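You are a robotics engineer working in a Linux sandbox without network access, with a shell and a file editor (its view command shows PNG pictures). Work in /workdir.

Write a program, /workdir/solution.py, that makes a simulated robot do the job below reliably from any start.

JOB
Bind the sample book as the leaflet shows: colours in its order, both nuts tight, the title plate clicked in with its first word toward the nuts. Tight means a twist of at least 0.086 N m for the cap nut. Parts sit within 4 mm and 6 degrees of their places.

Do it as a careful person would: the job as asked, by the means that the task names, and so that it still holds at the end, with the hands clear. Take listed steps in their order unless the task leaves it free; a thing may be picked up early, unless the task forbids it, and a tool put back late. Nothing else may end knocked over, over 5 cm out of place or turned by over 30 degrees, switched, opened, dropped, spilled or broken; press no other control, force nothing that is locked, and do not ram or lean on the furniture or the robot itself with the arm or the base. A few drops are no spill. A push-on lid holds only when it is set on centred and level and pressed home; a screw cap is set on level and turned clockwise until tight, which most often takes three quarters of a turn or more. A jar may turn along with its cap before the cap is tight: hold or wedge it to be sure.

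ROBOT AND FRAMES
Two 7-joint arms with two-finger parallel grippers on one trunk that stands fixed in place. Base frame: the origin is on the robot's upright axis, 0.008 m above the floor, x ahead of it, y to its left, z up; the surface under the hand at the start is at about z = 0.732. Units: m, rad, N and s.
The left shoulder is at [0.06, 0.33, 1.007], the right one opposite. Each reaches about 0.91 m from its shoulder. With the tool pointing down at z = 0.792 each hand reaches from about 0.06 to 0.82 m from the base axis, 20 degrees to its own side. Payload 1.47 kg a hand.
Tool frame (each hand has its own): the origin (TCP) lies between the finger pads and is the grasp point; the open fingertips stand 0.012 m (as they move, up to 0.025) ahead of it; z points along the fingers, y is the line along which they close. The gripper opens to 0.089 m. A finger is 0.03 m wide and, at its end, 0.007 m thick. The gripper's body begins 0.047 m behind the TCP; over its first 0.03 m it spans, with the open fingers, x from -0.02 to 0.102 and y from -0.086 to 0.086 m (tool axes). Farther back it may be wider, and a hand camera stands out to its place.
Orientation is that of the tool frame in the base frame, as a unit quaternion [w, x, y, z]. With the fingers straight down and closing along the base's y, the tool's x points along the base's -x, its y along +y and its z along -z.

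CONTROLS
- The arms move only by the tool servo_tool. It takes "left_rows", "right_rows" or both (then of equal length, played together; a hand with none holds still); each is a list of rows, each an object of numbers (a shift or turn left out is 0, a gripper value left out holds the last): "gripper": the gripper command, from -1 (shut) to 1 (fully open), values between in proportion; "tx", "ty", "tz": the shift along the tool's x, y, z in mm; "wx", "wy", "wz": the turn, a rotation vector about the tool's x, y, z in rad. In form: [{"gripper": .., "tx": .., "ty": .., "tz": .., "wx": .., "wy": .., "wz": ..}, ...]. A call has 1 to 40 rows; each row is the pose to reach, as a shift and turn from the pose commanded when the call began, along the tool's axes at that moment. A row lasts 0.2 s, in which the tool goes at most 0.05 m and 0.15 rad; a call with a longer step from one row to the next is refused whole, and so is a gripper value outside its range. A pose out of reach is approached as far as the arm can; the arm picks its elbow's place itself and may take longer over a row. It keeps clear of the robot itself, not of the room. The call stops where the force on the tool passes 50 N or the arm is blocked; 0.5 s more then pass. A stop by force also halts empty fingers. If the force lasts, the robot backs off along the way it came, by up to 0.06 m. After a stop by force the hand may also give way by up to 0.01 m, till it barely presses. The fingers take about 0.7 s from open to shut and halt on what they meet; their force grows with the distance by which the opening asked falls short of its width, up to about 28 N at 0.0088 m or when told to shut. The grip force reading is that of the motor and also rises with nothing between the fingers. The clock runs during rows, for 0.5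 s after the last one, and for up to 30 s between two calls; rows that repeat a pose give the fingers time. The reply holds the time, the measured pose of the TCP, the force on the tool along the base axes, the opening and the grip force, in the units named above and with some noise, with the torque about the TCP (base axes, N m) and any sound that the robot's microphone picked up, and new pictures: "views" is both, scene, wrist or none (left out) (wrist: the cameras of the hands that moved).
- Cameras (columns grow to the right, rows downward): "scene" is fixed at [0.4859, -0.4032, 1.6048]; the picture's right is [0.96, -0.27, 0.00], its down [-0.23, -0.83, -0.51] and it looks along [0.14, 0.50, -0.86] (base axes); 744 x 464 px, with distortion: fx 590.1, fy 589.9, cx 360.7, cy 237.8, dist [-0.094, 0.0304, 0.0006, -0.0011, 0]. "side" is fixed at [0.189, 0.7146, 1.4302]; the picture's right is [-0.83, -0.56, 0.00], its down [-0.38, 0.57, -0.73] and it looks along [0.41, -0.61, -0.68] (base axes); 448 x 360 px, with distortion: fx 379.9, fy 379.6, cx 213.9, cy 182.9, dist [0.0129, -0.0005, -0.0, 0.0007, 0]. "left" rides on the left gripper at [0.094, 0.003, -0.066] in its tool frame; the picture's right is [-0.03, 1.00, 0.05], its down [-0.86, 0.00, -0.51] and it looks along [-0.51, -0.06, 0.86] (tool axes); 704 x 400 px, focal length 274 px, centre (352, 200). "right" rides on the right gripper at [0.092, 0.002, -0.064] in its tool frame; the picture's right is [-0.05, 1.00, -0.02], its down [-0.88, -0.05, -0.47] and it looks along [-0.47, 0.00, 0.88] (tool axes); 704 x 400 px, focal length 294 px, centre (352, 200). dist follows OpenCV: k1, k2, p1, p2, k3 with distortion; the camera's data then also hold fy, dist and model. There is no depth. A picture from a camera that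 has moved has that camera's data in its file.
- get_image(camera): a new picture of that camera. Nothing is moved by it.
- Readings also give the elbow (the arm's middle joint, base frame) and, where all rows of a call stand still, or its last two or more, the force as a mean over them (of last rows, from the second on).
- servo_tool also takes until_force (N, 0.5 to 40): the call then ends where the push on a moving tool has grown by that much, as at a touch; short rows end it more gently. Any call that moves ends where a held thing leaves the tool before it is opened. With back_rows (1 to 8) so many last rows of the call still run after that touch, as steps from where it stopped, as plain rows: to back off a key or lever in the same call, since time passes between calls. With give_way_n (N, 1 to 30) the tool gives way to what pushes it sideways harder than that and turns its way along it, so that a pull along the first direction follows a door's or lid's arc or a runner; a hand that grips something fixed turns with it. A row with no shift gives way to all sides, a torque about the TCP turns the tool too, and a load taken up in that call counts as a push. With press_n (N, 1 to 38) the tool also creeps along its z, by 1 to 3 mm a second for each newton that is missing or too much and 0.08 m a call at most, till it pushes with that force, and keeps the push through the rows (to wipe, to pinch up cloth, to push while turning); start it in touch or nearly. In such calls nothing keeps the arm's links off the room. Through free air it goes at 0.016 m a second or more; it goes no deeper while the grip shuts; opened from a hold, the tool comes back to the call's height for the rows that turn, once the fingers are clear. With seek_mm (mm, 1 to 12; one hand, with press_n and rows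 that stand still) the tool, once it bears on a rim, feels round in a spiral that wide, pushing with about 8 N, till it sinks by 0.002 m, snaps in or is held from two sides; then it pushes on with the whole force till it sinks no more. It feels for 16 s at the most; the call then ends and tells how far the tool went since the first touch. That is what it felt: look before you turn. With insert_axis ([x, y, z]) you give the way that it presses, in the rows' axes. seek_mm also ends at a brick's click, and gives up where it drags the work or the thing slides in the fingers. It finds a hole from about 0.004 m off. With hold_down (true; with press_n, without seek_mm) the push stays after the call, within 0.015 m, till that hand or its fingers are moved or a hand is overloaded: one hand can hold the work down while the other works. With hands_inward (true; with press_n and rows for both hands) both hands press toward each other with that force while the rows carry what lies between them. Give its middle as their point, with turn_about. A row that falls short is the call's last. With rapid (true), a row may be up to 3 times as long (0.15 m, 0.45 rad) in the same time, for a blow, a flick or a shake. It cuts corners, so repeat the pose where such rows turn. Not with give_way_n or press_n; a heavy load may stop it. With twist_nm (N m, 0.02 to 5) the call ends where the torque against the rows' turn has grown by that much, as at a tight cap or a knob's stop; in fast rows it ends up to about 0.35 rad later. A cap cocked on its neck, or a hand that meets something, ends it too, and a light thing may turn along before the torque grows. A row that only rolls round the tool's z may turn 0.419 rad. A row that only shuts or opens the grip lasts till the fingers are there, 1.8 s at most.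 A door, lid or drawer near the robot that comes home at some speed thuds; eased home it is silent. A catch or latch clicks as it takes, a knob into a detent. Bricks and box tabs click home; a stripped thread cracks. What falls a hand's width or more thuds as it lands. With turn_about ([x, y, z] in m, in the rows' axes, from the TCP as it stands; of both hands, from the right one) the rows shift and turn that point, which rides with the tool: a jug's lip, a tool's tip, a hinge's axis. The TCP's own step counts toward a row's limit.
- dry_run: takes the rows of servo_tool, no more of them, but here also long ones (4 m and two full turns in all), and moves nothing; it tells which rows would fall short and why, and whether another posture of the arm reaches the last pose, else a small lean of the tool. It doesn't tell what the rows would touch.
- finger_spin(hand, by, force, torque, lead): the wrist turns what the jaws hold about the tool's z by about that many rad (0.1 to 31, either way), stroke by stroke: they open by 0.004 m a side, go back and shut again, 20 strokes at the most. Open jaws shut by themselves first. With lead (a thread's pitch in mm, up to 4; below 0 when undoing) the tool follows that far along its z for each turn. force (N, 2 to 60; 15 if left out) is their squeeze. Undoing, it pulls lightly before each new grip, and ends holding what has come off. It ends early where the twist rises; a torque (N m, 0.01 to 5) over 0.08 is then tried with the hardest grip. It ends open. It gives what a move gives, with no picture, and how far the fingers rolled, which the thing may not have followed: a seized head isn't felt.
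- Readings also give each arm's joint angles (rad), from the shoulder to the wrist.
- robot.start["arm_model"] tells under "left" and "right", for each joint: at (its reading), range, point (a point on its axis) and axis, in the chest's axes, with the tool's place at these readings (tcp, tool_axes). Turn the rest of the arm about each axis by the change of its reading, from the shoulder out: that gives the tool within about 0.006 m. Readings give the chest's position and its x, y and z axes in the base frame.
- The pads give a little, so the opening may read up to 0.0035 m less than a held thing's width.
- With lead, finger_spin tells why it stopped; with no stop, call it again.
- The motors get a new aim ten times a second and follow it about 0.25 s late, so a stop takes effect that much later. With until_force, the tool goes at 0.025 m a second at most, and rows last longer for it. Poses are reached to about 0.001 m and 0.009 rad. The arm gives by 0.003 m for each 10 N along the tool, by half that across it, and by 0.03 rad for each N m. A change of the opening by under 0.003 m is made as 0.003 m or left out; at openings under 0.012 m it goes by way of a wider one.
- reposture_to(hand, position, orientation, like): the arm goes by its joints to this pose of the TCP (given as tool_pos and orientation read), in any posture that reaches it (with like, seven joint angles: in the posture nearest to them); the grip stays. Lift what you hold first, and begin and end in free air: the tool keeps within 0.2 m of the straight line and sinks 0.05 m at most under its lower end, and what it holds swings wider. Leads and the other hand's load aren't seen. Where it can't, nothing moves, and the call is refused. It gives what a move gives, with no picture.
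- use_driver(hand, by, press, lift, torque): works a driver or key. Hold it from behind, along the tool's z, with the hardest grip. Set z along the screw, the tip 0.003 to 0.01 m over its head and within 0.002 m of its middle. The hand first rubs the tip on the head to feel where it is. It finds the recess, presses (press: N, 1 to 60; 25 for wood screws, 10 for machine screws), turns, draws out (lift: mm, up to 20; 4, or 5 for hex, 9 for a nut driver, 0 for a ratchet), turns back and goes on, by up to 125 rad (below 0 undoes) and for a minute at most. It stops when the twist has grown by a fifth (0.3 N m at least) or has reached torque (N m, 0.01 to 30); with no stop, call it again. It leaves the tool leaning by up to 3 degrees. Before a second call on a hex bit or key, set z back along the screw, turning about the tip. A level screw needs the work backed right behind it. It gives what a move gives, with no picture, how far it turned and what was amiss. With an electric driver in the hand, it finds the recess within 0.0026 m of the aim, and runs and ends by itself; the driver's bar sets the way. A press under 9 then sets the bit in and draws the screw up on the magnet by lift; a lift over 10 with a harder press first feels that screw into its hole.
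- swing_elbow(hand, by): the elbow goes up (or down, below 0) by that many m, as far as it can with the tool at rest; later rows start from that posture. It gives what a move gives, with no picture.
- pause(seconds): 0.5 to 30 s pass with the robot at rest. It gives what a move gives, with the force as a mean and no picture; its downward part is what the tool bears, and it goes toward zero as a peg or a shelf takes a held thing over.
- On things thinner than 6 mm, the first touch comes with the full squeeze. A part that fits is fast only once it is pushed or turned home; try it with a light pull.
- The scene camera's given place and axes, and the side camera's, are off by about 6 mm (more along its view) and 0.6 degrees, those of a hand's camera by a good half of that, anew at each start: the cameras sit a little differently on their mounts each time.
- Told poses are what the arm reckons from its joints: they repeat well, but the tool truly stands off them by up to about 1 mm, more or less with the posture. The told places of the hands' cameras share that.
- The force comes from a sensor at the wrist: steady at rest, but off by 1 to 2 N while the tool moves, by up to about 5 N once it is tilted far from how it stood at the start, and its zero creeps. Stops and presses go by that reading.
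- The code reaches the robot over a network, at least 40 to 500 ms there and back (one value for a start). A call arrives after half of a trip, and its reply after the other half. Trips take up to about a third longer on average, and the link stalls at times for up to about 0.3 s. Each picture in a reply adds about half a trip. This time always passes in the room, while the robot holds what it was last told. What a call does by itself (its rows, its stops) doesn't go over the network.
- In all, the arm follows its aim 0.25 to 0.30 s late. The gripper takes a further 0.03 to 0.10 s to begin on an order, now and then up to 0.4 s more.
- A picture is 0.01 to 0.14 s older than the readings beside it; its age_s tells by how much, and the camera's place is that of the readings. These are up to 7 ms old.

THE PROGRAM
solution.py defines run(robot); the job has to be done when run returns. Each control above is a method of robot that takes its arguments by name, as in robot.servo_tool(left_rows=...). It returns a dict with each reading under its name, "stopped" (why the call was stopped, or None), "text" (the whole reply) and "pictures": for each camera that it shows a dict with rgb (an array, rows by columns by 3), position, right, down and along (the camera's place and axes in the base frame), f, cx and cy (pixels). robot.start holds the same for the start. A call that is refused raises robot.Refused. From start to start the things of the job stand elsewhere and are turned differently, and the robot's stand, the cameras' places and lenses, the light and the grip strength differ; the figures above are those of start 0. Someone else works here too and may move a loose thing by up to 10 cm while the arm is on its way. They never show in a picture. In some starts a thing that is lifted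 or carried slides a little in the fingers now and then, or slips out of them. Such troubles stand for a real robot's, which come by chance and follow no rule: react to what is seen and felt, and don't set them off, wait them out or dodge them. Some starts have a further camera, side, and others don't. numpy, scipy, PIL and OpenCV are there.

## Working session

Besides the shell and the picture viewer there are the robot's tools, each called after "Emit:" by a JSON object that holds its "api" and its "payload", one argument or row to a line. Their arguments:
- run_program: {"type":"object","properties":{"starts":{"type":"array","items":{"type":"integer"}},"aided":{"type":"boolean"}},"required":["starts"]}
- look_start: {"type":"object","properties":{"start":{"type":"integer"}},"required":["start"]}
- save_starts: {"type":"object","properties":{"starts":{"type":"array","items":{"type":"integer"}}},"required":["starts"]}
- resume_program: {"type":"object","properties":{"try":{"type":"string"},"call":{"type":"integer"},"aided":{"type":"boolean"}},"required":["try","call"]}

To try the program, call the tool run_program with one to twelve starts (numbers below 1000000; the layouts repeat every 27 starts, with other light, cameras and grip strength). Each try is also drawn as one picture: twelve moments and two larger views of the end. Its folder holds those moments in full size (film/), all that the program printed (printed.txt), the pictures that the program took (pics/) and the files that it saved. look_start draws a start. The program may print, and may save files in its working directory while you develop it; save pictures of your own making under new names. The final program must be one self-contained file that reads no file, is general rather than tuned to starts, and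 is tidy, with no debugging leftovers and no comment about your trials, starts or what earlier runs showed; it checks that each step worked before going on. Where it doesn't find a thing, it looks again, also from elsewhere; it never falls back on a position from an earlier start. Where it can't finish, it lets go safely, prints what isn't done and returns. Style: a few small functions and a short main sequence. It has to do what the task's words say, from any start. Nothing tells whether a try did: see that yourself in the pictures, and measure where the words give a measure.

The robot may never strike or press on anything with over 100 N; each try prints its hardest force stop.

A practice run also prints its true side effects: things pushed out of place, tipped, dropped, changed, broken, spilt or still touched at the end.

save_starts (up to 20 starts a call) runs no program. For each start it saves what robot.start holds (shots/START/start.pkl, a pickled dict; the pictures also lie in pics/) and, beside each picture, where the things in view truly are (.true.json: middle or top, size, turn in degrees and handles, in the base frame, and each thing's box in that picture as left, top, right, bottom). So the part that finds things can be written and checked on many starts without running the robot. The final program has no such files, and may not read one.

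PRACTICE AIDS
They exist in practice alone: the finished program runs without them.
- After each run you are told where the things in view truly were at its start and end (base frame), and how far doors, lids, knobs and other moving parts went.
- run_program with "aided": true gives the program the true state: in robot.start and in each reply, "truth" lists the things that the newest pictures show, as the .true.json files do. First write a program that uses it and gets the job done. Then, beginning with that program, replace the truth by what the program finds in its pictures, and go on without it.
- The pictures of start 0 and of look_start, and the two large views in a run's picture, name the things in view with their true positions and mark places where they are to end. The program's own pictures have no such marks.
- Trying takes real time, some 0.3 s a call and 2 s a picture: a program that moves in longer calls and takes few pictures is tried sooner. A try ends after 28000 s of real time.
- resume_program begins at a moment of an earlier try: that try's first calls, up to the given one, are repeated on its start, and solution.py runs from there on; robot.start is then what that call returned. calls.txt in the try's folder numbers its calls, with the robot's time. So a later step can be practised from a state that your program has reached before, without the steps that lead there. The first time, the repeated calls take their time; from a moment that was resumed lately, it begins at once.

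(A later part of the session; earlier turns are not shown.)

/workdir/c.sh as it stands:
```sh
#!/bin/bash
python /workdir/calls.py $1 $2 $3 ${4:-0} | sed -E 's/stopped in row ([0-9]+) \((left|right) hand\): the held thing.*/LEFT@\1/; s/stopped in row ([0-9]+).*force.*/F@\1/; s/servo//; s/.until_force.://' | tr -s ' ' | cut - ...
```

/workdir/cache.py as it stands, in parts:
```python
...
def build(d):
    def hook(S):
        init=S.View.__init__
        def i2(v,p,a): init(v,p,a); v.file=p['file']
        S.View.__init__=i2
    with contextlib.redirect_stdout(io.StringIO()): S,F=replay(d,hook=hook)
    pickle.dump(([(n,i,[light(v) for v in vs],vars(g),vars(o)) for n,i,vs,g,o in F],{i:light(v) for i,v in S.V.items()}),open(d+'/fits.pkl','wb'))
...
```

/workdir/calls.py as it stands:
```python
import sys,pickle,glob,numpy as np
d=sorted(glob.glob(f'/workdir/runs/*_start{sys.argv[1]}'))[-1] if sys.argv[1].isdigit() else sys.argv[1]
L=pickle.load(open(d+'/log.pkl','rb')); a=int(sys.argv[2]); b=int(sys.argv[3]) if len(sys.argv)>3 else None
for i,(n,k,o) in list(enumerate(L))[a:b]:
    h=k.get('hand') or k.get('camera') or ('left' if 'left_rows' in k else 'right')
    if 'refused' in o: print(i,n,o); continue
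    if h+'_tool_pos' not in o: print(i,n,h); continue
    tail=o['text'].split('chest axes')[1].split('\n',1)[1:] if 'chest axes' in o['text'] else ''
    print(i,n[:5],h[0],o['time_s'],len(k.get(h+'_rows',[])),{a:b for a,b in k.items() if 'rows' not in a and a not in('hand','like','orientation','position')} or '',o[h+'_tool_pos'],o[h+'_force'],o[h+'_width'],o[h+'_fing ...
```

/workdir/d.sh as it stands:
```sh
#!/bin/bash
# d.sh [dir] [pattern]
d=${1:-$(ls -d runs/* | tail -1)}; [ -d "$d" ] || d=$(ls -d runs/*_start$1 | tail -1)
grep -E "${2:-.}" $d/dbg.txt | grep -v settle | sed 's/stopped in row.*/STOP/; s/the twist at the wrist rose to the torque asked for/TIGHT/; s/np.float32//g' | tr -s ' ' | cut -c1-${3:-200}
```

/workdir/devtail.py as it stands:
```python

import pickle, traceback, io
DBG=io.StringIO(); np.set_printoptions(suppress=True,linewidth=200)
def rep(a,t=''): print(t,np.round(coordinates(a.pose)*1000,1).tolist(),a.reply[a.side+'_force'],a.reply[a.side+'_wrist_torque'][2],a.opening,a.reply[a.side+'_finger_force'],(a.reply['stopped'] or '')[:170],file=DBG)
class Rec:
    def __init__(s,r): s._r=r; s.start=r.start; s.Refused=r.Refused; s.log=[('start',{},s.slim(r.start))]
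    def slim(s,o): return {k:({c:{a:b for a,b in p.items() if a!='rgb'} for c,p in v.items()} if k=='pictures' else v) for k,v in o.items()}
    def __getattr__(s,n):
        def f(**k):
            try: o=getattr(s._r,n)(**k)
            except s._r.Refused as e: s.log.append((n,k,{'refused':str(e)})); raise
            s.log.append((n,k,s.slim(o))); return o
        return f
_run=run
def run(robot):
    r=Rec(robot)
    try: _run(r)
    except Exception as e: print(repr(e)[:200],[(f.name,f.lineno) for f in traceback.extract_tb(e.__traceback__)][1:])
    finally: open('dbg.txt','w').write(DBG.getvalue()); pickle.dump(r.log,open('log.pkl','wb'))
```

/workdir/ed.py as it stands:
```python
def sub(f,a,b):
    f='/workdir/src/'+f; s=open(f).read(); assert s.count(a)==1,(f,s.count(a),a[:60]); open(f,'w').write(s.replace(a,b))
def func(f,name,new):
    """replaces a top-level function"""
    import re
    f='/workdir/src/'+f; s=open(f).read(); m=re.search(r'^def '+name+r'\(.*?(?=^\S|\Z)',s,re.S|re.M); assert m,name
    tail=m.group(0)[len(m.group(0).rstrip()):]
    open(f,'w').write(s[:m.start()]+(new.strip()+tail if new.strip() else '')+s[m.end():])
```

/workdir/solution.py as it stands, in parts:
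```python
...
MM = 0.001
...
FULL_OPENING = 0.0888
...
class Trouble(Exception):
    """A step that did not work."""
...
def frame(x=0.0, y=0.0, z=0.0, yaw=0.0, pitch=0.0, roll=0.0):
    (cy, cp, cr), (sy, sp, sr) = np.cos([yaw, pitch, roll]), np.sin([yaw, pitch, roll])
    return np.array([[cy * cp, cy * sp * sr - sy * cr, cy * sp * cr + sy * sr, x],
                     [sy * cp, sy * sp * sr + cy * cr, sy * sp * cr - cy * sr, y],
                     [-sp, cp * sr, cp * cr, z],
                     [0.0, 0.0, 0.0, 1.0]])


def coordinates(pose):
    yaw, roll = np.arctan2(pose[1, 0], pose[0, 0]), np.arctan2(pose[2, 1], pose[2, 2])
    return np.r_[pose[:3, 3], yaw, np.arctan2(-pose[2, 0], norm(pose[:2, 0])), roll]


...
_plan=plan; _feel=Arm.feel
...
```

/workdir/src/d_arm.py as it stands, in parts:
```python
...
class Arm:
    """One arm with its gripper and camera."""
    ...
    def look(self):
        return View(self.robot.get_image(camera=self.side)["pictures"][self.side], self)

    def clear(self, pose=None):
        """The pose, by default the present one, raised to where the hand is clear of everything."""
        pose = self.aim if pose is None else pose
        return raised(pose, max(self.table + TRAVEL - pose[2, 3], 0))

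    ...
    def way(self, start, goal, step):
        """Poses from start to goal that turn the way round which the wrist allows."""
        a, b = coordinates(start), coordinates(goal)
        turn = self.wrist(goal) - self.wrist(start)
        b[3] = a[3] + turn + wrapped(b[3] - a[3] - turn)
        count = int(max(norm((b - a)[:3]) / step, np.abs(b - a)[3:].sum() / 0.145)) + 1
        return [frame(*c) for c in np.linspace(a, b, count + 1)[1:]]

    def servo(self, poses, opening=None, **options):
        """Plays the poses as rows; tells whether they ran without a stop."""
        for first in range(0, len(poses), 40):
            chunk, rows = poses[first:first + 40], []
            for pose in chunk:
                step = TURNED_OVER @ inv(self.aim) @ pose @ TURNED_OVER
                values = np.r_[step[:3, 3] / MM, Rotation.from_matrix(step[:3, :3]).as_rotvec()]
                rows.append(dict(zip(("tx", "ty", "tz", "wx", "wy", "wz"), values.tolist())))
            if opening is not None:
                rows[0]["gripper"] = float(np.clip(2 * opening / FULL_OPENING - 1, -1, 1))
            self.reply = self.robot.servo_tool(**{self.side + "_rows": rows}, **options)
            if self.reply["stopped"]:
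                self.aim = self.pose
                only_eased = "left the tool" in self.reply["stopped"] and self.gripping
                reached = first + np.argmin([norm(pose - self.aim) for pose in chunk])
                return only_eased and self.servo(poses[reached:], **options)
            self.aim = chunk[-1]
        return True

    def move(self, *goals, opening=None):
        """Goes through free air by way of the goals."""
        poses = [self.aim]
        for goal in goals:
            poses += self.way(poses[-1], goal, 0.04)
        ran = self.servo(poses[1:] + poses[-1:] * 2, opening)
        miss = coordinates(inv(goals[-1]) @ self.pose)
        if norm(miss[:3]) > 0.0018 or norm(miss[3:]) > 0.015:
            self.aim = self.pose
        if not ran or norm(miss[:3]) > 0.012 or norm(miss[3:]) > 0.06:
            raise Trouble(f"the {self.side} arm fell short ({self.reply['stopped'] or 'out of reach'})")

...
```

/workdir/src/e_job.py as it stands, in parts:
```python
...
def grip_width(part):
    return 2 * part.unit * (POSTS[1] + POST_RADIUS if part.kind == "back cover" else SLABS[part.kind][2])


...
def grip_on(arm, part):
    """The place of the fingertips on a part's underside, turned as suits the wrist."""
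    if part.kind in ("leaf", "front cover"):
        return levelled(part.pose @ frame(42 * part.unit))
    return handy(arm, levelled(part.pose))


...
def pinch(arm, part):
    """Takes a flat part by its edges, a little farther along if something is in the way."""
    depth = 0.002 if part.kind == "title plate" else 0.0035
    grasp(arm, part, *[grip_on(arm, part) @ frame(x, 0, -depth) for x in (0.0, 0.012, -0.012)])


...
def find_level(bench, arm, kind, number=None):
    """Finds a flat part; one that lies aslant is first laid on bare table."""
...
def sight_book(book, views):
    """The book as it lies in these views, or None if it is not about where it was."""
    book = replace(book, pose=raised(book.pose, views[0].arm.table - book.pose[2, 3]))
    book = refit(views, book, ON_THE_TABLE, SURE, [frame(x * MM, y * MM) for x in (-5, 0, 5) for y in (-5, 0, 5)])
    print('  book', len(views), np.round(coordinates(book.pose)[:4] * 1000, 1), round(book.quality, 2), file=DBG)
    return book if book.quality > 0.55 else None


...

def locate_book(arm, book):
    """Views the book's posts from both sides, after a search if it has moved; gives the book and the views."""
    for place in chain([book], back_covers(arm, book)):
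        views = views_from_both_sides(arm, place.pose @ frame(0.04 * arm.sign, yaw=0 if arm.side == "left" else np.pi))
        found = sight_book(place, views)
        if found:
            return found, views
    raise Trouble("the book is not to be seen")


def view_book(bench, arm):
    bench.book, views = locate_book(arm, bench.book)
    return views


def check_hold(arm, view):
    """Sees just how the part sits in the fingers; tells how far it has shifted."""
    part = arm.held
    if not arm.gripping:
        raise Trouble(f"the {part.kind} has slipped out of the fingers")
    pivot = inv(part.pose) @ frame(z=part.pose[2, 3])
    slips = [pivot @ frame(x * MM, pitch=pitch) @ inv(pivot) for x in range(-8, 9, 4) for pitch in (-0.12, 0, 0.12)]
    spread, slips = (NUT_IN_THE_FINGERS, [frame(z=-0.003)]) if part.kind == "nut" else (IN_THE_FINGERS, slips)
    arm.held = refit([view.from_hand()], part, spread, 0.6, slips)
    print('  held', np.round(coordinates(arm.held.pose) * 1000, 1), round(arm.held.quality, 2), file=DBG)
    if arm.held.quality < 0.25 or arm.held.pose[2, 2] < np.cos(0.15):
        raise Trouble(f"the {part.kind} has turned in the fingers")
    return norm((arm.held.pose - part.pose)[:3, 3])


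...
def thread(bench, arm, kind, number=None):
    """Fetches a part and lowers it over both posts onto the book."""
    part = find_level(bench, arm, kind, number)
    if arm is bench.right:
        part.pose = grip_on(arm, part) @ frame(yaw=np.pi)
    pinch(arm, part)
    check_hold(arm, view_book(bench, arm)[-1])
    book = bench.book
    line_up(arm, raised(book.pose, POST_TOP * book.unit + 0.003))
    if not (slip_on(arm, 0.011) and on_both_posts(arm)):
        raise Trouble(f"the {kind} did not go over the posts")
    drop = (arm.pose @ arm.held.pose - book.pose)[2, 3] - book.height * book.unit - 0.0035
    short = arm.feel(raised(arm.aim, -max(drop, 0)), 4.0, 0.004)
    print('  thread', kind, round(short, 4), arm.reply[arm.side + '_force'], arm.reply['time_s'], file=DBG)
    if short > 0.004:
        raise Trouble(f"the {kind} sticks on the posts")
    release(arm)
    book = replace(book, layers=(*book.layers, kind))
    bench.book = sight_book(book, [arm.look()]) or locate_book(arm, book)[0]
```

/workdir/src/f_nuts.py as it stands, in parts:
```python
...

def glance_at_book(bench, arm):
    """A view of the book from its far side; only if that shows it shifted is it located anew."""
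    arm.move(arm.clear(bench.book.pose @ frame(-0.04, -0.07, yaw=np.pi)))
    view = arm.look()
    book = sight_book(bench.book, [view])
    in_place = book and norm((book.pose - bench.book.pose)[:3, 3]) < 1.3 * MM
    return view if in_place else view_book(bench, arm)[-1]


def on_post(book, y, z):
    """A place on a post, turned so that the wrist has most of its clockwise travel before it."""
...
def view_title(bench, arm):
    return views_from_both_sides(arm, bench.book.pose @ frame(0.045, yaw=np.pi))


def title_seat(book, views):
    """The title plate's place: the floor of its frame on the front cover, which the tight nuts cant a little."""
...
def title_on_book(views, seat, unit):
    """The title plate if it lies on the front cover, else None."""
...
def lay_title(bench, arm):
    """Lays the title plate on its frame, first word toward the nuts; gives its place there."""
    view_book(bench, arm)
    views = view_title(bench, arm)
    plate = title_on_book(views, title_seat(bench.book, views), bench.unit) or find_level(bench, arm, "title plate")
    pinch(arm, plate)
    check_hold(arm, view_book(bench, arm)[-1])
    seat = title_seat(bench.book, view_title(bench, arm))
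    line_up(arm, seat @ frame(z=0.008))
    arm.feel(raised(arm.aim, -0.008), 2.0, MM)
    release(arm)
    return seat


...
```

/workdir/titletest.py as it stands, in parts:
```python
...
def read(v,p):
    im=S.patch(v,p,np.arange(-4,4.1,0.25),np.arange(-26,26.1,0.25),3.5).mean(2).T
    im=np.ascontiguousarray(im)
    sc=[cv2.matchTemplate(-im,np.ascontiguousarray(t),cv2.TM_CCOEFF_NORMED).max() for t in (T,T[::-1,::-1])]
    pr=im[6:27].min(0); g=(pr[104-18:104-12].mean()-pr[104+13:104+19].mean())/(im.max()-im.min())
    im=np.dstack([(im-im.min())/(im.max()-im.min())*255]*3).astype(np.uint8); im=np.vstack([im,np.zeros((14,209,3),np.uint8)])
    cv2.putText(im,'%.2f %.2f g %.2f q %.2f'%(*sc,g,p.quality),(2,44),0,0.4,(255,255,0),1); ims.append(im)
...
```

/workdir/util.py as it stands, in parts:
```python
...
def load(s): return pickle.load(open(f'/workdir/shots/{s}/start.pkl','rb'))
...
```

Emit:
{"api": "run_program", "payload": {
  "starts": [90,112,133,117]
}}

```text
start 90: the program ran to its end; ended at 83 s after 43 calls; force stops 0; side effects: none; picture: runs/044_start90/film.png
truly, at the start (base frame, m): back cover middle [0.592, 0.166, 0.764], turned -137.0 degrees; green sample leaf middle [0.757, 0.35, 0.76], turned 98.0 degrees; spacer middle [0.668, 0.025, 0.757], turned 96.0 degrees; red sample leaf middle [0.61, 0.506, 0.76], turned 91.0 degrees; spacer middle [0.745, -0.145, 0.757], turned 87.0 degrees; blue sample leaf middle [0.607, 0.358, 0.76], turned 87.0 degrees; spacer middle [0.667, -0.079, 0.757], turned 61.0 degrees; yellow sample leaf middle [0.689, 0.506, 0.76], turned -95.0 degrees; spacer middle [0.664, -0.141, 0.757], turned 83.0 degrees; purple sample leaf middle [0.53, 0.51, 0.76], turned -85.0 degrees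; spacer middle [0.75, 0.027, 0.757], turned 105.0 degrees; orange sample leaf middle [0.528, 0.353, 0.76], turned 87.0 degrees; spacer middle [0.756, -0.032, 0.757], turned -84.0 degrees; black sample leaf middle [0.685, 0.355, 0.76], turned 98.0 degrees; spacer middle [0.752, -0.085, 0.757], turned -106.0 degrees; front cover middle [0.769, 0.509, 0.76], turned -105.0 degrees
truly, at the end (base frame, m): back cover middle [0.389, 0.031, 0.764], turned 90.0 degrees; green sample leaf middle [0.757, 0.35, 0.76], turned 98.0 degrees; spacer middle [0.668, 0.025, 0.757], turned 96.0 degrees; red sample leaf middle [0.61, 0.506, 0.76], turned 91.0 degrees; spacer middle [0.745, -0.145, 0.757], turned 87.0 degrees; blue sample leaf middle [0.607, 0.358, 0.76], turned 87.0 degrees; spacer middle [0.667, -0.079, 0.757], turned 61.0 degrees; yellow sample leaf middle [0.689, 0.506, 0.76], turned -95.0 degrees; spacer middle [0.664, -0.141, 0.757], turned 83.0 degrees; purple sample leaf middle [0.53, 0.51, 0.76], turned -85.0 degrees; spacer middle [0.75, 0.027, 0.757], turned 105.0 degrees; orange sample leaf middle [0.528, 0.353, 0.76], turned 87.0 degrees; spacer middle [0.756, -0.032, 0.757], turned -84.0 degrees; black sample leaf middle [0.685, 0.355, 0.76], turned 98.0 degrees; spacer middle [0.752, -0.085, 0.757], turned -106.0 degrees; front cover middle [0.769, 0.509, 0.76], turned -105.0 degrees
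The book is bound.

start 112: the program ran to its end; ended at 96 s after 49 calls; force stops 0; side effects: none; picture: runs/044_start112/film.png
truly, at the start (base frame, m): back cover middle [0.671, 0.022, 0.777], turned 63.0 degrees; green sample leaf middle [0.813, 0.2, 0.77], turned 89.0 degrees; spacer middle [0.707, -0.115, 0.768], turned 74.0 degrees; red sample leaf middle [0.614, 0.384, 0.77], turned 86.0 degrees; spacer middle [0.743, -0.29, 0.768], turned -90.0 degrees; blue sample leaf middle [0.743, 0.206, 0.77], turned 85.0 degrees; spacer middle [0.676, -0.218, 0.768], turned -127.0 degrees; yellow sample leaf middle [0.672, 0.21, 0.77], turned -97.0 degrees; spacer middle [0.663, -0.266, 0.768], turned -108.0 degrees; purple sample leaf middle [0.685, 0.379, 0.77], turned 87.0 degrees; spacer middle [0.789, -0.141, 0.768], turned 71.0 degrees; orange sample leaf middle [0.757, 0.372, 0.77], turned 85.0 degrees; spacer middle [0.779, -0.194, 0.768], turned 36.0 degrees; black sample leaf middle [0.825, 0.363, 0.77], turned -94.0 degrees; spacer middle [0.757, -0.247, 0.768], turned 66.0 degrees; front cover middle [0.602, 0.214, 0.771], turned 84.0 degrees
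truly, at the end (base frame, m): back cover middle [0.39, 0.036, 0.777], turned 90.0 degrees; green sample leaf middle [0.813, 0.2, 0.77], turned 89.0 degrees; spacer middle [0.707, -0.115, 0.768], turned 74.0 degrees; red sample leaf middle [0.614, 0.384, 0.77], turned 86.0 degrees; spacer middle [0.743, -0.29, 0.768], turned -90.0 degrees; blue sample leaf middle [0.743, 0.206, 0.77], turned 85.0 degrees; spacer middle [0.676, -0.218, 0.768], turned -127.0 degrees; yellow sample leaf middle [0.672, 0.21, 0.77], turned -97.0 degrees; spacer middle [0.663, -0.266, 0.768], turned -108.0 degrees; purple sample leaf middle [0.685, 0.379, 0.77], turned 87.0 degrees; spacer middle [0.789, -0.141, 0.768], turned 71.0 degrees; orange sample leaf middle [0.757, 0.372, 0.77], turned 85.0 degrees; spacer middle [0.779, -0.194, 0.768], turned 36.0 degrees; black sample leaf middle [0.825, 0.363, 0.77], turned -94.0 degrees; spacer middle [0.757, -0.247, 0.768], turned 66.0 degrees; front cover middle [0.602, 0.214, 0.771], turned 84.0 degrees
The book is bound.

start 133: the program ran to its end; ended at 94 s after 45 calls; force stops 0; side effects: none; picture: runs/044_start133/film.png
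truly, at the start (base frame, m): back cover middle [0.672, 0.038, 0.769], turned 166.0 degrees; green sample leaf middle [0.723, 0.264, 0.764], turned 68.0 degrees; spacer middle [0.675, -0.072, 0.761], turned -76.0 degrees; red sample leaf middle [0.852, 0.385, 0.764], turned -94.0 degrees; spacer middle [0.666, -0.127, 0.761], turned 86.0 degrees; blue sample leaf middle [0.689, 0.429, 0.764], turned -89.0 degrees; spacer middle [0.73, -0.247, 0.761], turned -108.0 degrees; yellow sample leaf middle [0.572, 0.309, 0.764], turned 68.0 degrees; spacer middle [0.751, -0.082, 0.761], turned -91.0 degrees; purple sample leaf middle [0.776, 0.406, 0.764], turned 84.0 degrees; spacer middle [0.744, -0.19, 0.761], turned 104.0 degrees; orange sample leaf middle [0.649, 0.284, 0.764], turned 71.0 degrees; spacer middle [0.743, -0.141, 0.761], turned 83.0 degrees; black sample leaf middle [0.798, 0.235, 0.764], turned 81.0 degrees; spacer middle [0.662, -0.176, 0.761], turned -131.0 degrees; front cover middle [0.62, 0.454, 0.764], turned 89.0 degrees
truly, at the end (base frame, m): back cover middle [0.39, 0.032, 0.769], turned 90.0 degrees; green sample leaf middle [0.723, 0.264, 0.764], turned 68.0 degrees; spacer middle [0.675, -0.072, 0.761], turned -76.0 degrees; red sample leaf middle [0.852, 0.385, 0.764], turned -94.0 degrees; spacer middle [0.666, -0.127, 0.761], turned 86.0 degrees; blue sample leaf middle [0.689, 0.429, 0.764], turned -89.0 degrees; spacer middle [0.73, -0.247, 0.761], turned -108.0 degrees; yellow sample leaf middle [0.572, 0.309, 0.764], turned 68.0 degrees; spacer middle [0.751, -0.082, 0.761], turned -91.0 degrees; purple sample leaf middle [0.776, 0.406, 0.764], turned 84.0 degrees; spacer middle [0.744, -0.19, 0.761], turned 104.0 degrees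; orange sample leaf middle [0.649, 0.284, 0.764], turned 71.0 degrees; spacer middle [0.743, -0.141, 0.761], turned 83.0 degrees; black sample leaf middle [0.798, 0.235, 0.764], turned 81.0 degrees; spacer middle [0.662, -0.176, 0.761], turned -131.0 degrees; front cover middle [0.62, 0.454, 0.764], turned 89.0 degrees
The book is bound.

start 117: the program ran to its end; ended at 95 s after 50 calls; force stops 0; side effects: none; picture: runs/044_start117/film.png
truly, at the start (base frame, m): back cover middle [0.592, 0.166, 0.764], turned -137.0 degrees; green sample leaf middle [0.757, 0.35, 0.76], turned 98.0 degrees; spacer middle [0.668, 0.025, 0.757], turned 96.0 degrees; red sample leaf middle [0.61, 0.506, 0.76], turned 91.0 degrees; spacer middle [0.745, -0.145, 0.757], turned 87.0 degrees; blue sample leaf middle [0.607, 0.358, 0.76], turned 87.0 degrees; spacer middle [0.667, -0.079, 0.757], turned 61.0 degrees; yellow sample leaf middle [0.689, 0.506, 0.76], turned -95.0 degrees; spacer middle [0.664, -0.141, 0.757], turned 83.0 degrees; purple sample leaf middle [0.53, 0.51, 0.76], turned -85.0 degrees; spacer middle [0.75, 0.027, 0.757], turned 105.0 degrees; orange sample leaf middle [0.528, 0.353, 0.76], turned 87.0 degrees; spacer middle [0.756, -0.032, 0.757], turned -84.0 degrees; black sample leaf middle [0.685, 0.355, 0.76], turned 98.0 degrees; spacer middle [0.752, -0.085, 0.757], turned -106.0 degrees; front cover middle [0.769, 0.509, 0.76], turned -105.0 degrees
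truly, at the end (base frame, m): back cover middle [0.39, 0.032, 0.764], turned 90.0 degrees; green sample leaf middle [0.757, 0.35, 0.76], turned 98.0 degrees; spacer middle [0.668, 0.025, 0.757], turned 96.0 degrees; red sample leaf middle [0.61, 0.506, 0.76], turned 91.0 degrees; spacer middle [0.745, -0.145, 0.757], turned 87.0 degrees; blue sample leaf middle [0.607, 0.358, 0.76], turned 87.0 degrees; spacer middle [0.667, -0.079, 0.757], turned 61.0 degrees; yellow sample leaf middle [0.689, 0.506, 0.76], turned -95.0 degrees; spacer middle [0.664, -0.141, 0.757], turned 83.0 degrees; purple sample leaf middle [0.53, 0.51, 0.76], turned -85.0 degrees; spacer middle [0.75, 0.027, 0.757], turned 105.0 degrees; orange sample leaf middle [0.528, 0.353, 0.76], turned 87.0 degrees; spacer middle [0.756, -0.032, 0.757], turned -84.0 degrees; black sample leaf middle [0.685, 0.355, 0.76], turned 98.0 degrees; spacer middle [0.752, -0.085, 0.757], turned -106.0 degrees; front cover middle [0.769, 0.509, 0.76], turned -105.0 degrees
The book is bound.
```

```bash
cd /workdir && for s in 90 112 133 117; do ./d.sh runs/044_start$s "droop|grasp|!!|book"; done; ./c.sh runs/044_start117 28 42; echo; ./c.sh runs/044_start112 32 44
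```

```text
 grasp [ -0.1 0.1 -28.9 -3135.6 1.9 0.7] -0.0074 2.8 [-0.2, 0.1, 0.4]
droop [ -1.6 -0.3 -1.3 -26. 85.2 -8. ] 0.33 0.0304 2.3
 book 2 [ 389.2 -19.2 739.6 1570.1] 0.91
 grasp [ 0.3 0.1 -28.2 -2.9 0.7 2.8] -0.007 2.9 [0.1, 0.3, 0.3]
droop [ 0.9 0.2 0. -3.8 -21.4 -3. ] 0.67 0.0336 2.1
 book 2 [ 389.7 -19. 750.3 1564.1] 0.89
 grasp [ 2.2 0.3 -31.8 0.3 -211.8 1. ] -0.0075 3.8 [-0.6, 0.1, 2.8]
droop [-1.6 -0.6 1.1 -2.5 2.6 -6.4] 0.73 0.0313 3.7
 book 2 [ 389.9 -20.8 743.2 1571.5] 0.89
 grasp [ 0.1 0.1 -28.7 -3140.9 -1.9 -0.7] -0.0077 3.3 [-0.1, 0.0, 0.3]
droop [ -2.4 -1.1 -2.6 -23.4 69.6 -15.9] 0.42 0.03 3.4
 book 2 [ 389.7 -19.4 739.7 1571. ] 0.89
28 l 57.1 8 [0.6281, 0.2006, 0.7827] [-0.3, 0.0, 0.3] 0.0452 0.1 
29 l 58.9 6 { 2.5} [0.6286, 0.2005, 0.7684] [-0.3, 0.0, 0.0] 0.0452 0.0 
30 l 60.6 2 [0.6284, 0.2006, 0.7677] [-0.3, -0.1, 0.0] 0.0344 1.4 LEFT@2
31 l 61.6 2 [0.6293, 0.1996, 0.7676] [-0.3, 0.0, 0.1] 0.0344 1.4 
32 l 63.2 2 [0.6293, 0.1996, 0.768] [-0.2, -0.1, 0.4] 0.0316 7.6 LEFT@2
33 l 64.5 2 [0.6288, 0.2002, 0.7684] [-0.2, -0.1, 0.1] 0.0308 9.0 LEFT@2
34 l 65.5 2 [0.6289, 0.2, 0.7686] [-0.3, 0.0, 0.5] 0.032 12.2 LEFT@2
35 l 66.6 2 [0.6288, 0.2, 0.7679] [0.0, 0.1, 0.5] 0.0316 12.3 LEFT@2
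36 l 67.7 2 [0.6287, 0.2, 0.7681] [0.0, -0.1, 0.2] 0.0316 10.4 LEFT@2
37 l 68.8 2 [0.6288, 0.1997, 0.7683] [-0.6, 0.0, 1.0] 0.0312 6.6 LEFT@2
38 l 69.8 2 [0.6288, 0.1998, 0.7684] [-0.1, -0.2, 0.3] 0.03 3.1 
39 l 70.8 2 [0.6288, 0.1998, 0.7684] [-0.1, 0.0, 0.3] 0.03 3.3 
40 l 72.4 5 [0.6285, 0.2, 0.8281] [-0.2, -0.2, -0.4] 0.03 4.0 
41 l 79.4 32 [0.3904, -0.0197, 0.7885] [-0.2, -0.2, -0.3] 0.03 3.4 

32 l 71.3 8 [0.6454, -0.0264, 0.7935] [-0.1, 0.1, 0.1] 0.0488 0.1 
33 l 73.1 6 { 2.5} [0.6454, -0.0265, 0.778] [0.0, -0.1, 0.1] 0.0488 0.0 
34 l 74.3 2 [0.6456, -0.0264, 0.7788] [0.1, -0.2, 0.8] 0.0352 2.8 
35 l 75.8 2 [0.6455, -0.0263, 0.7784] [-0.5, 0.2, 1.2] 0.036 13.2 LEFT@2
36 l 77.0 2 [0.6458, -0.0269, 0.7785] [0.0, 0.2, 0.5] 0.034 3.1 LEFT@2
37 l 78.0 2 [0.6459, -0.0269, 0.7785] [0.1, 0.2, 0.3] 0.0336 2.6 
38 l 79.1 2 [0.6459, -0.0269, 0.7785] [0.1, 0.3, 0.3] 0.0336 2.9 
39 l 80.7 5 [0.6463, -0.0266, 0.8389] [0.0, 0.0, -0.6] 0.0336 2.5 
40 l 83.4 10 [0.3897, -0.0201, 0.7987] [0.0, 0.0, -0.5] 0.0336 2.1 
41 get_image left
42 l 86.0 6 { 2.5} [0.3901, -0.0199, 0.7787] [0.1, -0.1, 0.1] 0.0336 2.0 F@6
43 l 87.2 2 [0.3901, -0.0199, 0.7787] [0.0, 0.0, 0.1] 0.0492 0.1 
```

```bash
cd /workdir && python - <<'E'
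from ed import sub
sub('d_arm.py','def servo(self, poses, opening=None, **options):','def servo(self, poses, opening=None, patience=6, **options):')
sub('d_arm.py','return only_eased and self.servo(poses[reached:], **options)','return only_eased and patience > 0 and self.servo(poses[reached:], opening, patience - 1, **options)')
E
cat slips.py; python slips.py 37 | cut -c1-200; python slips.py 40 | cut -c1-200; cat t2.py t3.py
```

```text
import sys,glob,re,numpy as np
for d in sorted(glob.glob(f'runs/{int(sys.argv[1]):03d}_*')):
    last=None
    for l in open(d+'/dbg.txt'):
        if l.startswith('=='): step=l.strip()
        m=re.match(r'\s+(grasp|held) \[(.*?)\] (\S+)',l)
        if m:
            v=np.array(m.group(2).split(),float)
            if m.group(1)=='held' and (np.linalg.norm((v-last)[[0,2]])>2.0 or abs(v[4]-last[4])>40): print(d[-2:],step,k,np.round((v-last)[[0,1,2,4]],1).tolist(),m.group(3))
            k=0 if m.group(1)=='grasp' else k+1
            last=v
42 == spacer 4 477.9 268 0 [0.8, 0.9, -0.7, 95.4] 0.62
42 == spacer 4 477.9 268 2 [-0.6, 0.1, 0.6, -95.2] 0.52
44 == title plate 1556.2 609 0 [-5.6, 0.5, -1.2, -9.7] 0.88
47 == spacer 6 605.2 330 0 [0.3, 0.8, -0.3, 126.7] 0.37
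47 == spacer 7 745.6 391 0 [0.3, 0.1, -0.4, 125.1] 0.37
47 == spacer 7 909.7 468 0 [0.1, 0.1, -0.4, 123.2] 0.38
49 == title plate 1510.1 679 0 [-4.3, 0.2, -0.9, -18.3] 0.81
50 == leaf 3 264.4 158 0 [-0.3, 0.1, 1.7, 94.7] 0.95
12 == leaf 2 287.2 166 2 [3.5, -0.4, -6.2, -93.8] 0.57
13 == front cover 605.8 367 0 [-0.9, 1.0, 1.5, 95.8] 0.61
13 == front cover 605.8 367 1 [1.1, -0.4, -2.1, -29.6] 0.92
15 == leaf 3 293.2 173 0 [2.2, -0.5, 1.3, 11.1] 0.69
16 == leaf 5 465.2 281 0 [-0.1, 0.7, 1.8, 41.9] 0.93
20 == leaf 1 135.7 83 1 [-0.6, -0.1, 1.7, 108.7] 0.67
20 == leaf 1 135.7 83 2 [2.3, -0.6, -4.0, -74.7] 0.71

def run(robot):
    bench,left,right=restore(robot); left.aim=left.pose; right.aim=right.pose; bench.book.nuts=1
    for st in plan(left,right)[-3:]:
        if not attempt(bench,*st): break

def run(robot):
    left, right = Arm(robot, "left"), Arm(robot, "right"); a=right
    bench = Bench(left, right); b=[t for t in robot.start['truth'] if t['name']=='back cover'][0]
    a.table=b['foot_top_z'][0]; bench.unit=b['size'][0]/127; bench.book=Part('back cover',frame(),MM)
    right.reposture(frame(0.58, -0.3, 0.97, -QUARTER), ELBOW_UP); left.reposture(lookouts(left)[0][0], ELBOW_UP)
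    c=Part('back cover',frame(*b['centre'][:2],a.table,np.radians(b['yaw']))@frame(-0.0528),bench.unit)
    a.move(frame(0.55,-0.05,0.95,-QUARTER)); calibrate(a,c)
    for ends,h in ((1,-3),(1,1.5),(0,-3),(0,1.5),(0,1.5)):
        SLABS['title plate']=(-30.0, 30.0, 11.7, 4.5)
        p=find(bench,a,'title plate'); p.pose[2,3]=a.table+(0.0175 if p.pose[2,3]-a.table>0.012 else 0.008 if p.pose[2,3]-a.table>0.004 else 0)
        if ends: SLABS['title plate']=(-11.7, 11.7, 30, 4.5); p.pose=p.pose@frame(yaw=QUARTER)
        try:
            grasp(a,p,raised(grip_on(a,p),h*MM)); g=a.aim
            for k in range(4):
                for j in range(2): a.move(frame(0.08)@g,frame(-0.07,-0.03)@g@frame(yaw=0.3),g)
                check_hold(a,a.look())
            set_down(a,a.source); print(ends,h,'ok')
        except Trouble as e:
            print(ends,h,str(e)[40:80],len(robot.log)); a.held=None
```

```bash
cd /workdir && cat > lefts.py <<'E'
import sys,glob,pickle,re
for r in sys.argv[1:]:
  for d in sorted(glob.glob(f'runs/{int(r):03d}_*')):
    try: L=pickle.load(open(d+'/log.pkl','rb'))
    except Exception: continue
    steps=[(int(l.split()[-1]),' '.join(l.split()[1:-2])) for l in open(d+'/dbg.txt') if l.startswith('==')]
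    t0={'left':0,'right':0}; was={'left':0,'right':0}
    for i,(n,k,o) in enumerate(L):
        if 'left_tool_pos' not in o: continue
        for h in t0:
            g=o[h+'_finger_force']>1 and o[h+'_width']>0.004
            if g and not was[h]: t0[h]=o['time_s']; i0=i
            if o.get('stopped') and 'held thing' in o['stopped'] and h+' hand' in o['stopped']:
                st=[s for c,s in steps if c<=i][-1]
                if st!='back cover': print(d[5:],st,i,'call+%d'%(i-i0),'t+%.1f'%(o['time_s']-t0[h]),o[h+'_tool_pos'],o[h+'_finger_force'],o.get('heard'))
            was[h]=g
E
python lefts.py 30 31 32 33 34 35 36 37 40; grep -h '!!' runs/037_*/dbg.txt runs/040_*/dbg.txt | cut -c1-110 | sort | uniq -c | sort -rn | head -40
```

```text
032_start0 first nut 450 call+4 t+7.9 [0.3105, -0.0504, 0.8483] 0.1 None
032_start24 leaf 7 374 call+2 t+6.3 [0.4621, 0.0242, 0.8654] 0.2 thud
040_start113 first nut 432 call+4 t+6.1 [0.3399, -0.0501, 0.8627] 0.1 None
040_start116 leaf 1 94 call+1 t+1.3 [0.4882, 0.3087, 0.8299] 0.0 None
040_start119 leaf 2 133 call+1 t+1.4 [0.535, 0.41, 0.8432] 0.0 None
      2 !! title plate: the title plate lies askew 644
      2 !! back cover: the left arm fell short (stopped in row 2 (left hand): the held thing left the tool; the comman
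      2 !! back cover: the left arm fell short (stopped in row 14 (left hand): the held thing left the tool; the comma
      1 !! title plate: the title plate lies askew 635
      1 !! title plate: the title plate lies askew 618
      1 !! title plate: the title plate lies askew 608
      1 !! title plate: the title plate lies askew 600
      1 !! title plate: the title plate is not on the book 731
      1 !! title plate: the title plate is not on the book 668
      1 !! title plate: the title plate is not on the book 645
      1 !! title plate: the title plate is not on the book 633
      1 !! title plate: the fingers met something beside the title plate 666
      1 !! title plate: the fingers met something beside the title plate 655
      1 !! title plate: no title plate is to be seen 701
      1 !! title plate: no title plate is to be seen 678
      1 !! spacer 7: the spacer has turned in the fingers 486
      1 !! spacer 7: the spacer has turned in the fingers 417
      1 !! spacer 7: the spacer has turned in the fingers 409
      1 !! spacer 7: no spacer is to be seen 467
      1 !! spacer 7: no spacer is to be seen 440
      1 !! spacer 6: the spacer has turned in the fingers 340
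      1 !! spacer 4: the spacer has turned in the fingers 263
      1 !! spacer 4: the spacer has turned in the fingers 236
      1 !! spacer 3: the spacer has turned in the fingers 284
      1 !! spacer 3: the spacer has turned in the fingers 269
      1 !! spacer 3: the spacer has turned in the fingers 247
      1 !! spacer 3: the spacer has turned in the fingers 225
      1 !! spacer 1: the spacer has turned in the fingers 123
      1 !! spacer 1: the spacer has turned in the fingers 116
      1 !! second nut: the nut did not start on its post 503
      1 !! second nut: no nut is to be seen 695
      1 !! second nut: no nut is to be seen 636
      1 !! second nut: no nut is to be seen 581
      1 !! second nut: no nut is to be seen 530
      1 !! leaf 2: the left arm fell short (stopped in row 5 (left hand): the held thing left the tool; the commanded 
      1 !! leaf 2: the leaf did not go over the posts 184
      1 !! leaf 1: the left arm fell short (stopped in row 5 (left hand): the held thing left the tool; the commanded 
      1 !! leaf 1: the leaf sticks on the posts 103
      1 !! first nut: the right arm fell short (stopped in row 5 (right hand): the held thing left the tool; the comma
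      1 !! first nut: the right arm fell short (out of reach) 581
```

```bash
cd /workdir && for d in runs/040_*; do echo "${d: -3} caught $(grep -c caught $d/dbg.txt) | $(grep seat $d/dbg.txt | tr -s ' ' | tr '\n' '|')"; done; sed -n '/== title/,$p' runs/040_start120/dbg.txt | cut -c1-200;  sed -n '/== title/,$p' runs/040_start133/dbg.txt | tail -3| cut -c1-200
```

```text
110 caught 8 |  seat [ -0.3 0.3 4.2 3.5 -58.1 0.3] 0.99| seat [ -0. 0.5 4.2 3.8 -62.8 0.2] 0.99|
111 caught 9 |  seat [ -0.2 -0. 4.3 0.6 -65.1 0.1] 0.99| seat [ -0.3 -0.3 4.3 -0.1 -63.6 -0. ] 0.99|
112 caught 10 |  seat [ -0.1 0. 3.8 0.3 -57.5 0.4] 0.99| seat [ -0.3 -0. 4.1 1. -58.8 0.3] 0.98|
113 caught 9 | 
114 caught 6 |  seat [ -0.1 0.4 4.8 -1.1 -66.8 0.1] 0.99| seat [ -0.1 -0. 4.7 -3. -65.3 0.6] 0.99|
115 caught 11 |  seat [ -0.4 0.4 4.5 0.7 -69.8 0.1] 0.99| seat [ 0. 0.4 4.4 0.6 -71.1 0.1] 0.99|
116 caught 9 |  seat [ 0. -0.1 4.2 -0.3 -62.2 0.3] 0.99| seat [ -0.1 -0.2 4.4 -2.4 -65.1 0.4] 0.99|
117 caught 0 | 
118 caught 5 |  seat [ -0.3 -0.6 4.3 -0.8 -55.8 0.3] 0.99| seat [ -0.2 -0.2 4.2 -3.2 -57.6 0.6] 0.99|
119 caught 9 |  seat [ -0.2 0.5 4.2 0.8 -67. 0.2] 0.99| seat [ -0.1 0.3 4.5 0.7 -72.2 -0. ] 0.99|
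120 caught 10 |  seat [ -0. 0.4 4. 2.8 -67.1 -0.1] 0.99| seat [ -0. 0.7 4.2 4.2 -68.2 -0.4] 0.99|
133 caught 7 |  seat [ -0.1 0.2 4.1 1.8 -60.2 -0.2] 0.99| seat [ -0.2 0.4 4.2 1.9 -63.3 -0.2] 0.99|
== title plate 1465.7 579
  book 2 [ 379.5  -18.2  736.8 1466.2] 0.71
  seat [ -0.    0.4   4.    2.8 -67.1  -0.1] 0.99
survey right [('ti', np.float32(0.98))]
found title plate None [ 0.5316 -0.2195  0.7531] 73.3 0.99
  grasp [   0.6    0.2  -22.4 3137.7    2.4   -3.2] -0.0002 27.1 [0.4, -0.4, -0.7]
  book 2 [ 379.7  -18.2  736.8 1464.6] 0.71
  held [    1.     -0.    -22.1 -3139.2    10.3    -4.6] 0.88
  seat [ -0.    0.7   4.2   4.2 -68.2  -0.4] 0.99
   settle [ 0.4 -0.1 -0.  -0.8 -0.5  2.6]
   settle [ 0.2 -0.   0.3 -0.9  0.8  1.1]
  held [    0.8    -0.1   -22.2 -3138.2     6.8    -5.7] 0.88
  laid [ 4.8  0.1  3.6 11.4  7.2 -7.1] 0.96
press snap [386.2, 43.9, 807.9, -1677.0, 63.8, 0.9] [-0.9, -1.8, 3.3] 0.01 0.0 22.0 stopped in row 16 (right hand): the force on the tool changed by as much as was asked; the commanded pose now lies o
  laid [  5.   -0.5   3.   -2.8 -12.7  10. ] 0.94
  laid [-0.2 -0.1  2.5  2.7  5.   3.8] 0.98
press snap [388.9, 53.1, 815.7, -1685.1, 63.1, 13.4] [-0.8, -1.9, 3.7] 0.01 0.0 22.9 stopped in row 21 (right hand): the force on the tool changed by as much as was asked; the commanded pose now lies 
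  laid [ 6.1 -4.4  2.5  5.1 -2.4 -7.1] 0.94
```

```bash
cd /workdir && cat cache.py; ./d.sh runs/040_start110 "==|book|caught|thread" 90 | sed -n 8,62p
```

```text
# python cache.py run : replays every start of the run and keeps the fits (with views) in /tmp/fits_run_start.pkl
import io,contextlib,os
from off import *
def light(v): return dict(file=v.file,side=v.arm.side,hand=v.hand,opening=v.opening,held=v.held and vars(v.held),told=v.told,focal=v.focal,middle=v.middle,err=v.arm.camera_error,table=v.arm.table)
def build(d):
    def hook(S):
        init=S.View.__init__
        def i2(v,p,a): init(v,p,a); v.file=p['file']
        S.View.__init__=i2
    with contextlib.redirect_stdout(io.StringIO()): S,F=replay(d,hook=hook)
    pickle.dump(([(n,i,[light(v) for v in vs],vars(g),vars(o)) for n,i,vs,g,o in F],{i:light(v) for i,v in S.V.items()}),open(d+'/fits.pkl','wb'))
def view(S,l):
    v=S.View.__new__(S.View); v.arm=types.SimpleNamespace(camera_error=l['err'],table=l['table'],side=l['side'],sign=1 if l['side']=='left' else -1)
    v.hand,v.opening,v.told,v.focal,v.middle=l['hand'],l['opening'],l['told'],l['focal'],l['middle']; v.held=l['held'] and S.Part(**l['held'])
    v.rgb=cv2.GaussianBlur(np.asarray(Image.open(l['file']).convert('RGB'),np.float32)/255,(0,0),0.6); v.lab=cv2.cvtColor(v.rgb,cv2.COLOR_RGB2Lab); return v
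def fits(run,start): return pickle.load(open(folder(run,start)+'/fits.pkl','rb'))
def starts(run): return [int(d.split('start')[1]) for d in sorted(glob.glob(f'/workdir/runs/{run:03d}_*'))]
if __name__=='__main__':
    for d in sys.argv[1:]: build(d)
 thread leaf 0.0015 [0.9, -0.7, 1.9] 264.6
 book 1 [ 389.8 -19.6 735. 1568.2] 0.92
== spacer 1 232.0 122
 book 2 [ 389.9 -19.7 735. 1569.2] 0.86
 caught 7.8
 thread spacer 0.0007 [0.1, -0.3, -0.1] 310.8
 book 1 [ 389.3 -19.9 735. 1566.5] 0.86
== leaf 2 271.9 145
 book 2 [ 389. -19.2 735. 1561.5] 0.88
 thread leaf 0.0011 [0.5, -0.3, 0.1] 344.0
 book 1 [ 388.9 -19.6 735. 1562.3] 0.94
== spacer 2 349.6 165
 book 2 [ 388.8 -19.4 735. 1557.8] 0.83
 thread spacer 0.0014 [0.0, -0.2, 0.2] 382.2
 book 1 [ 389.2 -19.7 735. 1563.3] 0.86
== leaf 3 352.9 186
 book 2 [ 388.9 -19. 735. 1558.9] 0.88
 thread leaf 0.0006 [0.2, -0.4, 0.2] 419.0
 book 1 [ 388.9 -19.8 735. 1562.7] 0.95
== spacer 3 389.8 206
 book 2 [ 389.4 -19.7 735. 1560. ] 0.87
 caught 7.0
 thread spacer 0.0006 [0.1, 0.0, 0.0] 464.1
 book 1 [ 390.8 -19.9 735. 1568.5] 0.85
== leaf 4 426.2 229
 book 2 [ 390.2 -19. 735. 1572.6] 0.86
 thread leaf 0.0009 [-0.1, -0.4, -0.1] 503.6
 book 1 [ 390.2 -19.4 735. 1568.3] 0.95
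== spacer 4 471.2 251
 book 2 [ 390.6 -19.6 735. 1570.4] 0.85
 caught 6.9
 thread spacer 0.0004 [0.4, -0.3, 0.4] 544.1
 book 1 [ 389.7 -19.9 735. 1580.4] 0.88
== leaf 5 510.7 272
 book 2 [ 389.3 -19.5 735. 1575.8] 0.83
 thread leaf 0.0008 [0.0, -0.6, -0.2] 585.9
 book 1 [ 389. -19.6 735. 1578.9] 0.94
== spacer 5 551.3 292
 book 2 [ 389.6 -19.7 735. 1574.1] 0.86
 thread spacer 0.001 [0.5, -0.1, -0.2] 620.1
 book 1 [ 389.2 -19.7 735. 1579.9] 0.83
== leaf 6 593.1 312
 book 2 [ 388.8 -19.1 735. 1572.6] 0.84
 thread leaf 0.0014 [0.1, -0.5, -0.2] 664.8
 book 1 [ 388.8 -19.5 735. 1572.2] 0.93
== spacer 6 627.4 334
 book 2 [ 389.3 -19.4 735. 1572.1] 0.86
 caught 7.4
 thread spacer 0.0003 [0.3, -0.7, 0.3] 706.8
 book 1 [ 389.7 -18.1 735. 1584. ] 0.85
== leaf 7 672.0 356
 book 2 [ 389.4 -17.9 735. 1578.7] 0.82
 caught 4.9
 thread leaf 0.0009 [0.2, -1.4, -0.2] 748.5
 book 1 [ 389.3 -17.1 735. 1582.3] 0.96
```

```bash
cd /workdir && cp -r src bak/src_044 && python - <<'E'
from ed import sub, func
sub('d_arm.py','''        """Goes through free air by way of the goals."""
        poses = [self.aim]
        for goal in goals:
            poses += self.way(poses[-1], goal, 0.04)
''','''        """Goes through free air by way of the goals; slowly with a nut, which would roll far if it fell at speed."""
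        poses, step = [self.aim], 0.015 if self.held and self.held.kind == "nut" else 0.04
        for goal in goals:
            poses += self.way(poses[-1], goal, step)
''')
func('f_nuts.py','glance_at_book','')
sub('e_job.py','''def check_hold(arm, view):''','''def glance_at_book(bench, arm):
    """A view of the book from its far side; only if that shows it shifted is it located anew."""
    arm.move(arm.clear(), arm.clear(bench.book.pose @ frame(0, -0.07) @ facing_posts(arm)))
    view = arm.look()
    book = sight_book(bench.book, [view])
    in_place = book and norm((book.pose - bench.book.pose)[:3, 3]) < 1.3 * MM
    return view if in_place else view_book(bench, arm)[-1]


def check_hold(arm, view):''')
sub('e_job.py','''place.pose @ frame(0.04 * arm.sign, yaw=0 if arm.side == "left" else np.pi))''','''place.pose @ facing_posts(arm))''')
sub('e_job.py','''def locate_book(arm, book):''','''def facing_posts(arm):
    """The place on the book over which an arm's camera has the posts before it."""
    return frame(0.04) if arm.side == "left" else frame(-0.04, yaw=np.pi)


def locate_book(arm, book):''')
sub('e_job.py','''    part = find_level(bench, arm, kind, number)
    if arm is bench.right:
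        part.pose = grip_on(arm, part) @ frame(yaw=np.pi)
    pinch(arm, part)
    check_hold(arm, view_book(bench, arm)[-1])
''','''    view_book(bench, arm)
    part = find_level(bench, arm, kind, number)
    if arm is bench.right:
        part.pose = grip_on(arm, part) @ frame(yaw=np.pi)
    pinch(arm, part)
    check_hold(arm, glance_at_book(bench, arm))
''')
sub('f_nuts.py','''    plate = title_on_book(views, title_seat(bench.book, views), bench.unit) or find_level(bench, arm, "title plate")
    pinch(arm, plate)
    check_hold(arm, view_book(bench, arm)[-1])
    seat = title_seat(bench.book, view_title(bench, arm))
''','''    book, seat = bench.book, title_seat(bench.book, views)
    pinch(arm, title_on_book(views, seat, bench.unit) or find_level(bench, arm, "title plate"))
    check_hold(arm, glance_at_book(bench, arm))
    seat = bench.book.pose @ inv(book.pose) @ seat
''')
E
cat ed.py; grep -n "def on_post" -B6 src/f_nuts.py
cat > build.sh <<'E'
#!/bin/bash
# build.sh            : the final file
# build.sh dev [hook] : with logging; the hook acts in aided runs only
cd /workdir
if [ "$1" = dev ]; then cat src/*.py $2 devtail.py > solution.py
else cat src/*.py | grep -vE 'file=DBG|^\s*rep\(' > solution.py; fi
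python -c "import ast;ast.parse(open('solution.py').read())"; wc -l solution.py
E
chmod +x build.sh
cat > t5.py <<'E'

_run0=run
def run(robot):
    if 'truth' not in robot.start: return _run0(robot)
    import random
    rnd=random.Random(int(robot.start['pictures']['left']['rgb'].sum())+SEED)
    G=globals(); _grasp=G['grasp']; _servo=Arm.servo; _attempt=G['attempt']; _plan=G['plan']; st={'rows':None,'fresh':False}
    def grasp(arm,part,*a,**k):
        _grasp(arm,part,*a,**k)
        if st['fresh'] and part.kind in KINDS: st['rows']=rnd.randint(*ROWS); st['fresh']=False
    def attempt(*a): st['fresh']=True; st['rows']=None; return _attempt(*a)
    def servo(arm,poses,opening=None,*a,**k):
        if st['rows'] is not None and arm.held:
            if st['rows']>=len(poses): st['rows']-=len(poses)
            else:
                n=st['rows']; st['rows']=None; r=arm.robot
                class P:
                    def servo_tool(s,**kk):
                        kk[arm.side+'_rows'][min(n,39)]['gripper']=float(2*(grip_width(arm.held)+0.004)/FULL_OPENING-1); return r.servo_tool(**kk)
                arm.robot=P(); _servo(arm,poses[:min(n+4,40)],None,0,**k); arm.robot=r
                p=arm.aim; _servo(arm,[p]*5); T=r.get_image(camera='scene')['truth']+r.get_image(camera=arm.side)['truth']
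                near={(t['name'][:9],*np.round(t['centre'],3).tolist(),round(t['yaw'])) for t in T if 'centre' in t and t['centre'][0]<0.5 and arm.held.kind.split()[-1] in t['name']}
                print('DROP',arm.held.kind,n,np.round(coordinates(p)[:4],3),sorted(near),len(r.log),file=DBG)
                raise Trouble('dropped')
        return _servo(arm,poses,opening,*a,**k)
    G['grasp']=grasp; G['attempt']=attempt; Arm.servo=servo; G['plan']=lambda l,r:_plan(l,r)[:STEPS]
    _run0(robot)
SEED=0; KINDS=('leaf','spacer'); ROWS=(6,26); STEPS=10
E
./build.sh dev t5.py
```

```text
def sub(f,a,b):
    f='/workdir/src/'+f; s=open(f).read(); assert s.count(a)==1,(f,s.count(a),a[:60]); open(f,'w').write(s.replace(a,b))
def func(f,name,new):
    """replaces a top-level function"""
    import re
    f='/workdir/src/'+f; s=open(f).read(); m=re.search(r'^def '+name+r'\(.*?(?=^\S|\Z)',s,re.S|re.M); assert m,name
    tail=m.group(0)[len(m.group(0).rstrip()):]
    open(f,'w').write(s[:m.start()]+(new.strip()+tail if new.strip() else '')+s[m.end():])
45-    if arm.feel(raised(spot, -0.01), 2.0) < 0.002:
46-        raise Trouble("the left hand did not come down on the book")
47-    arm.move(raised(arm.aim, -0.0025))
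48-    rep(arm, 'hold')
49-
50-
51:def on_post(book, y, z):
1379 solution.py
```

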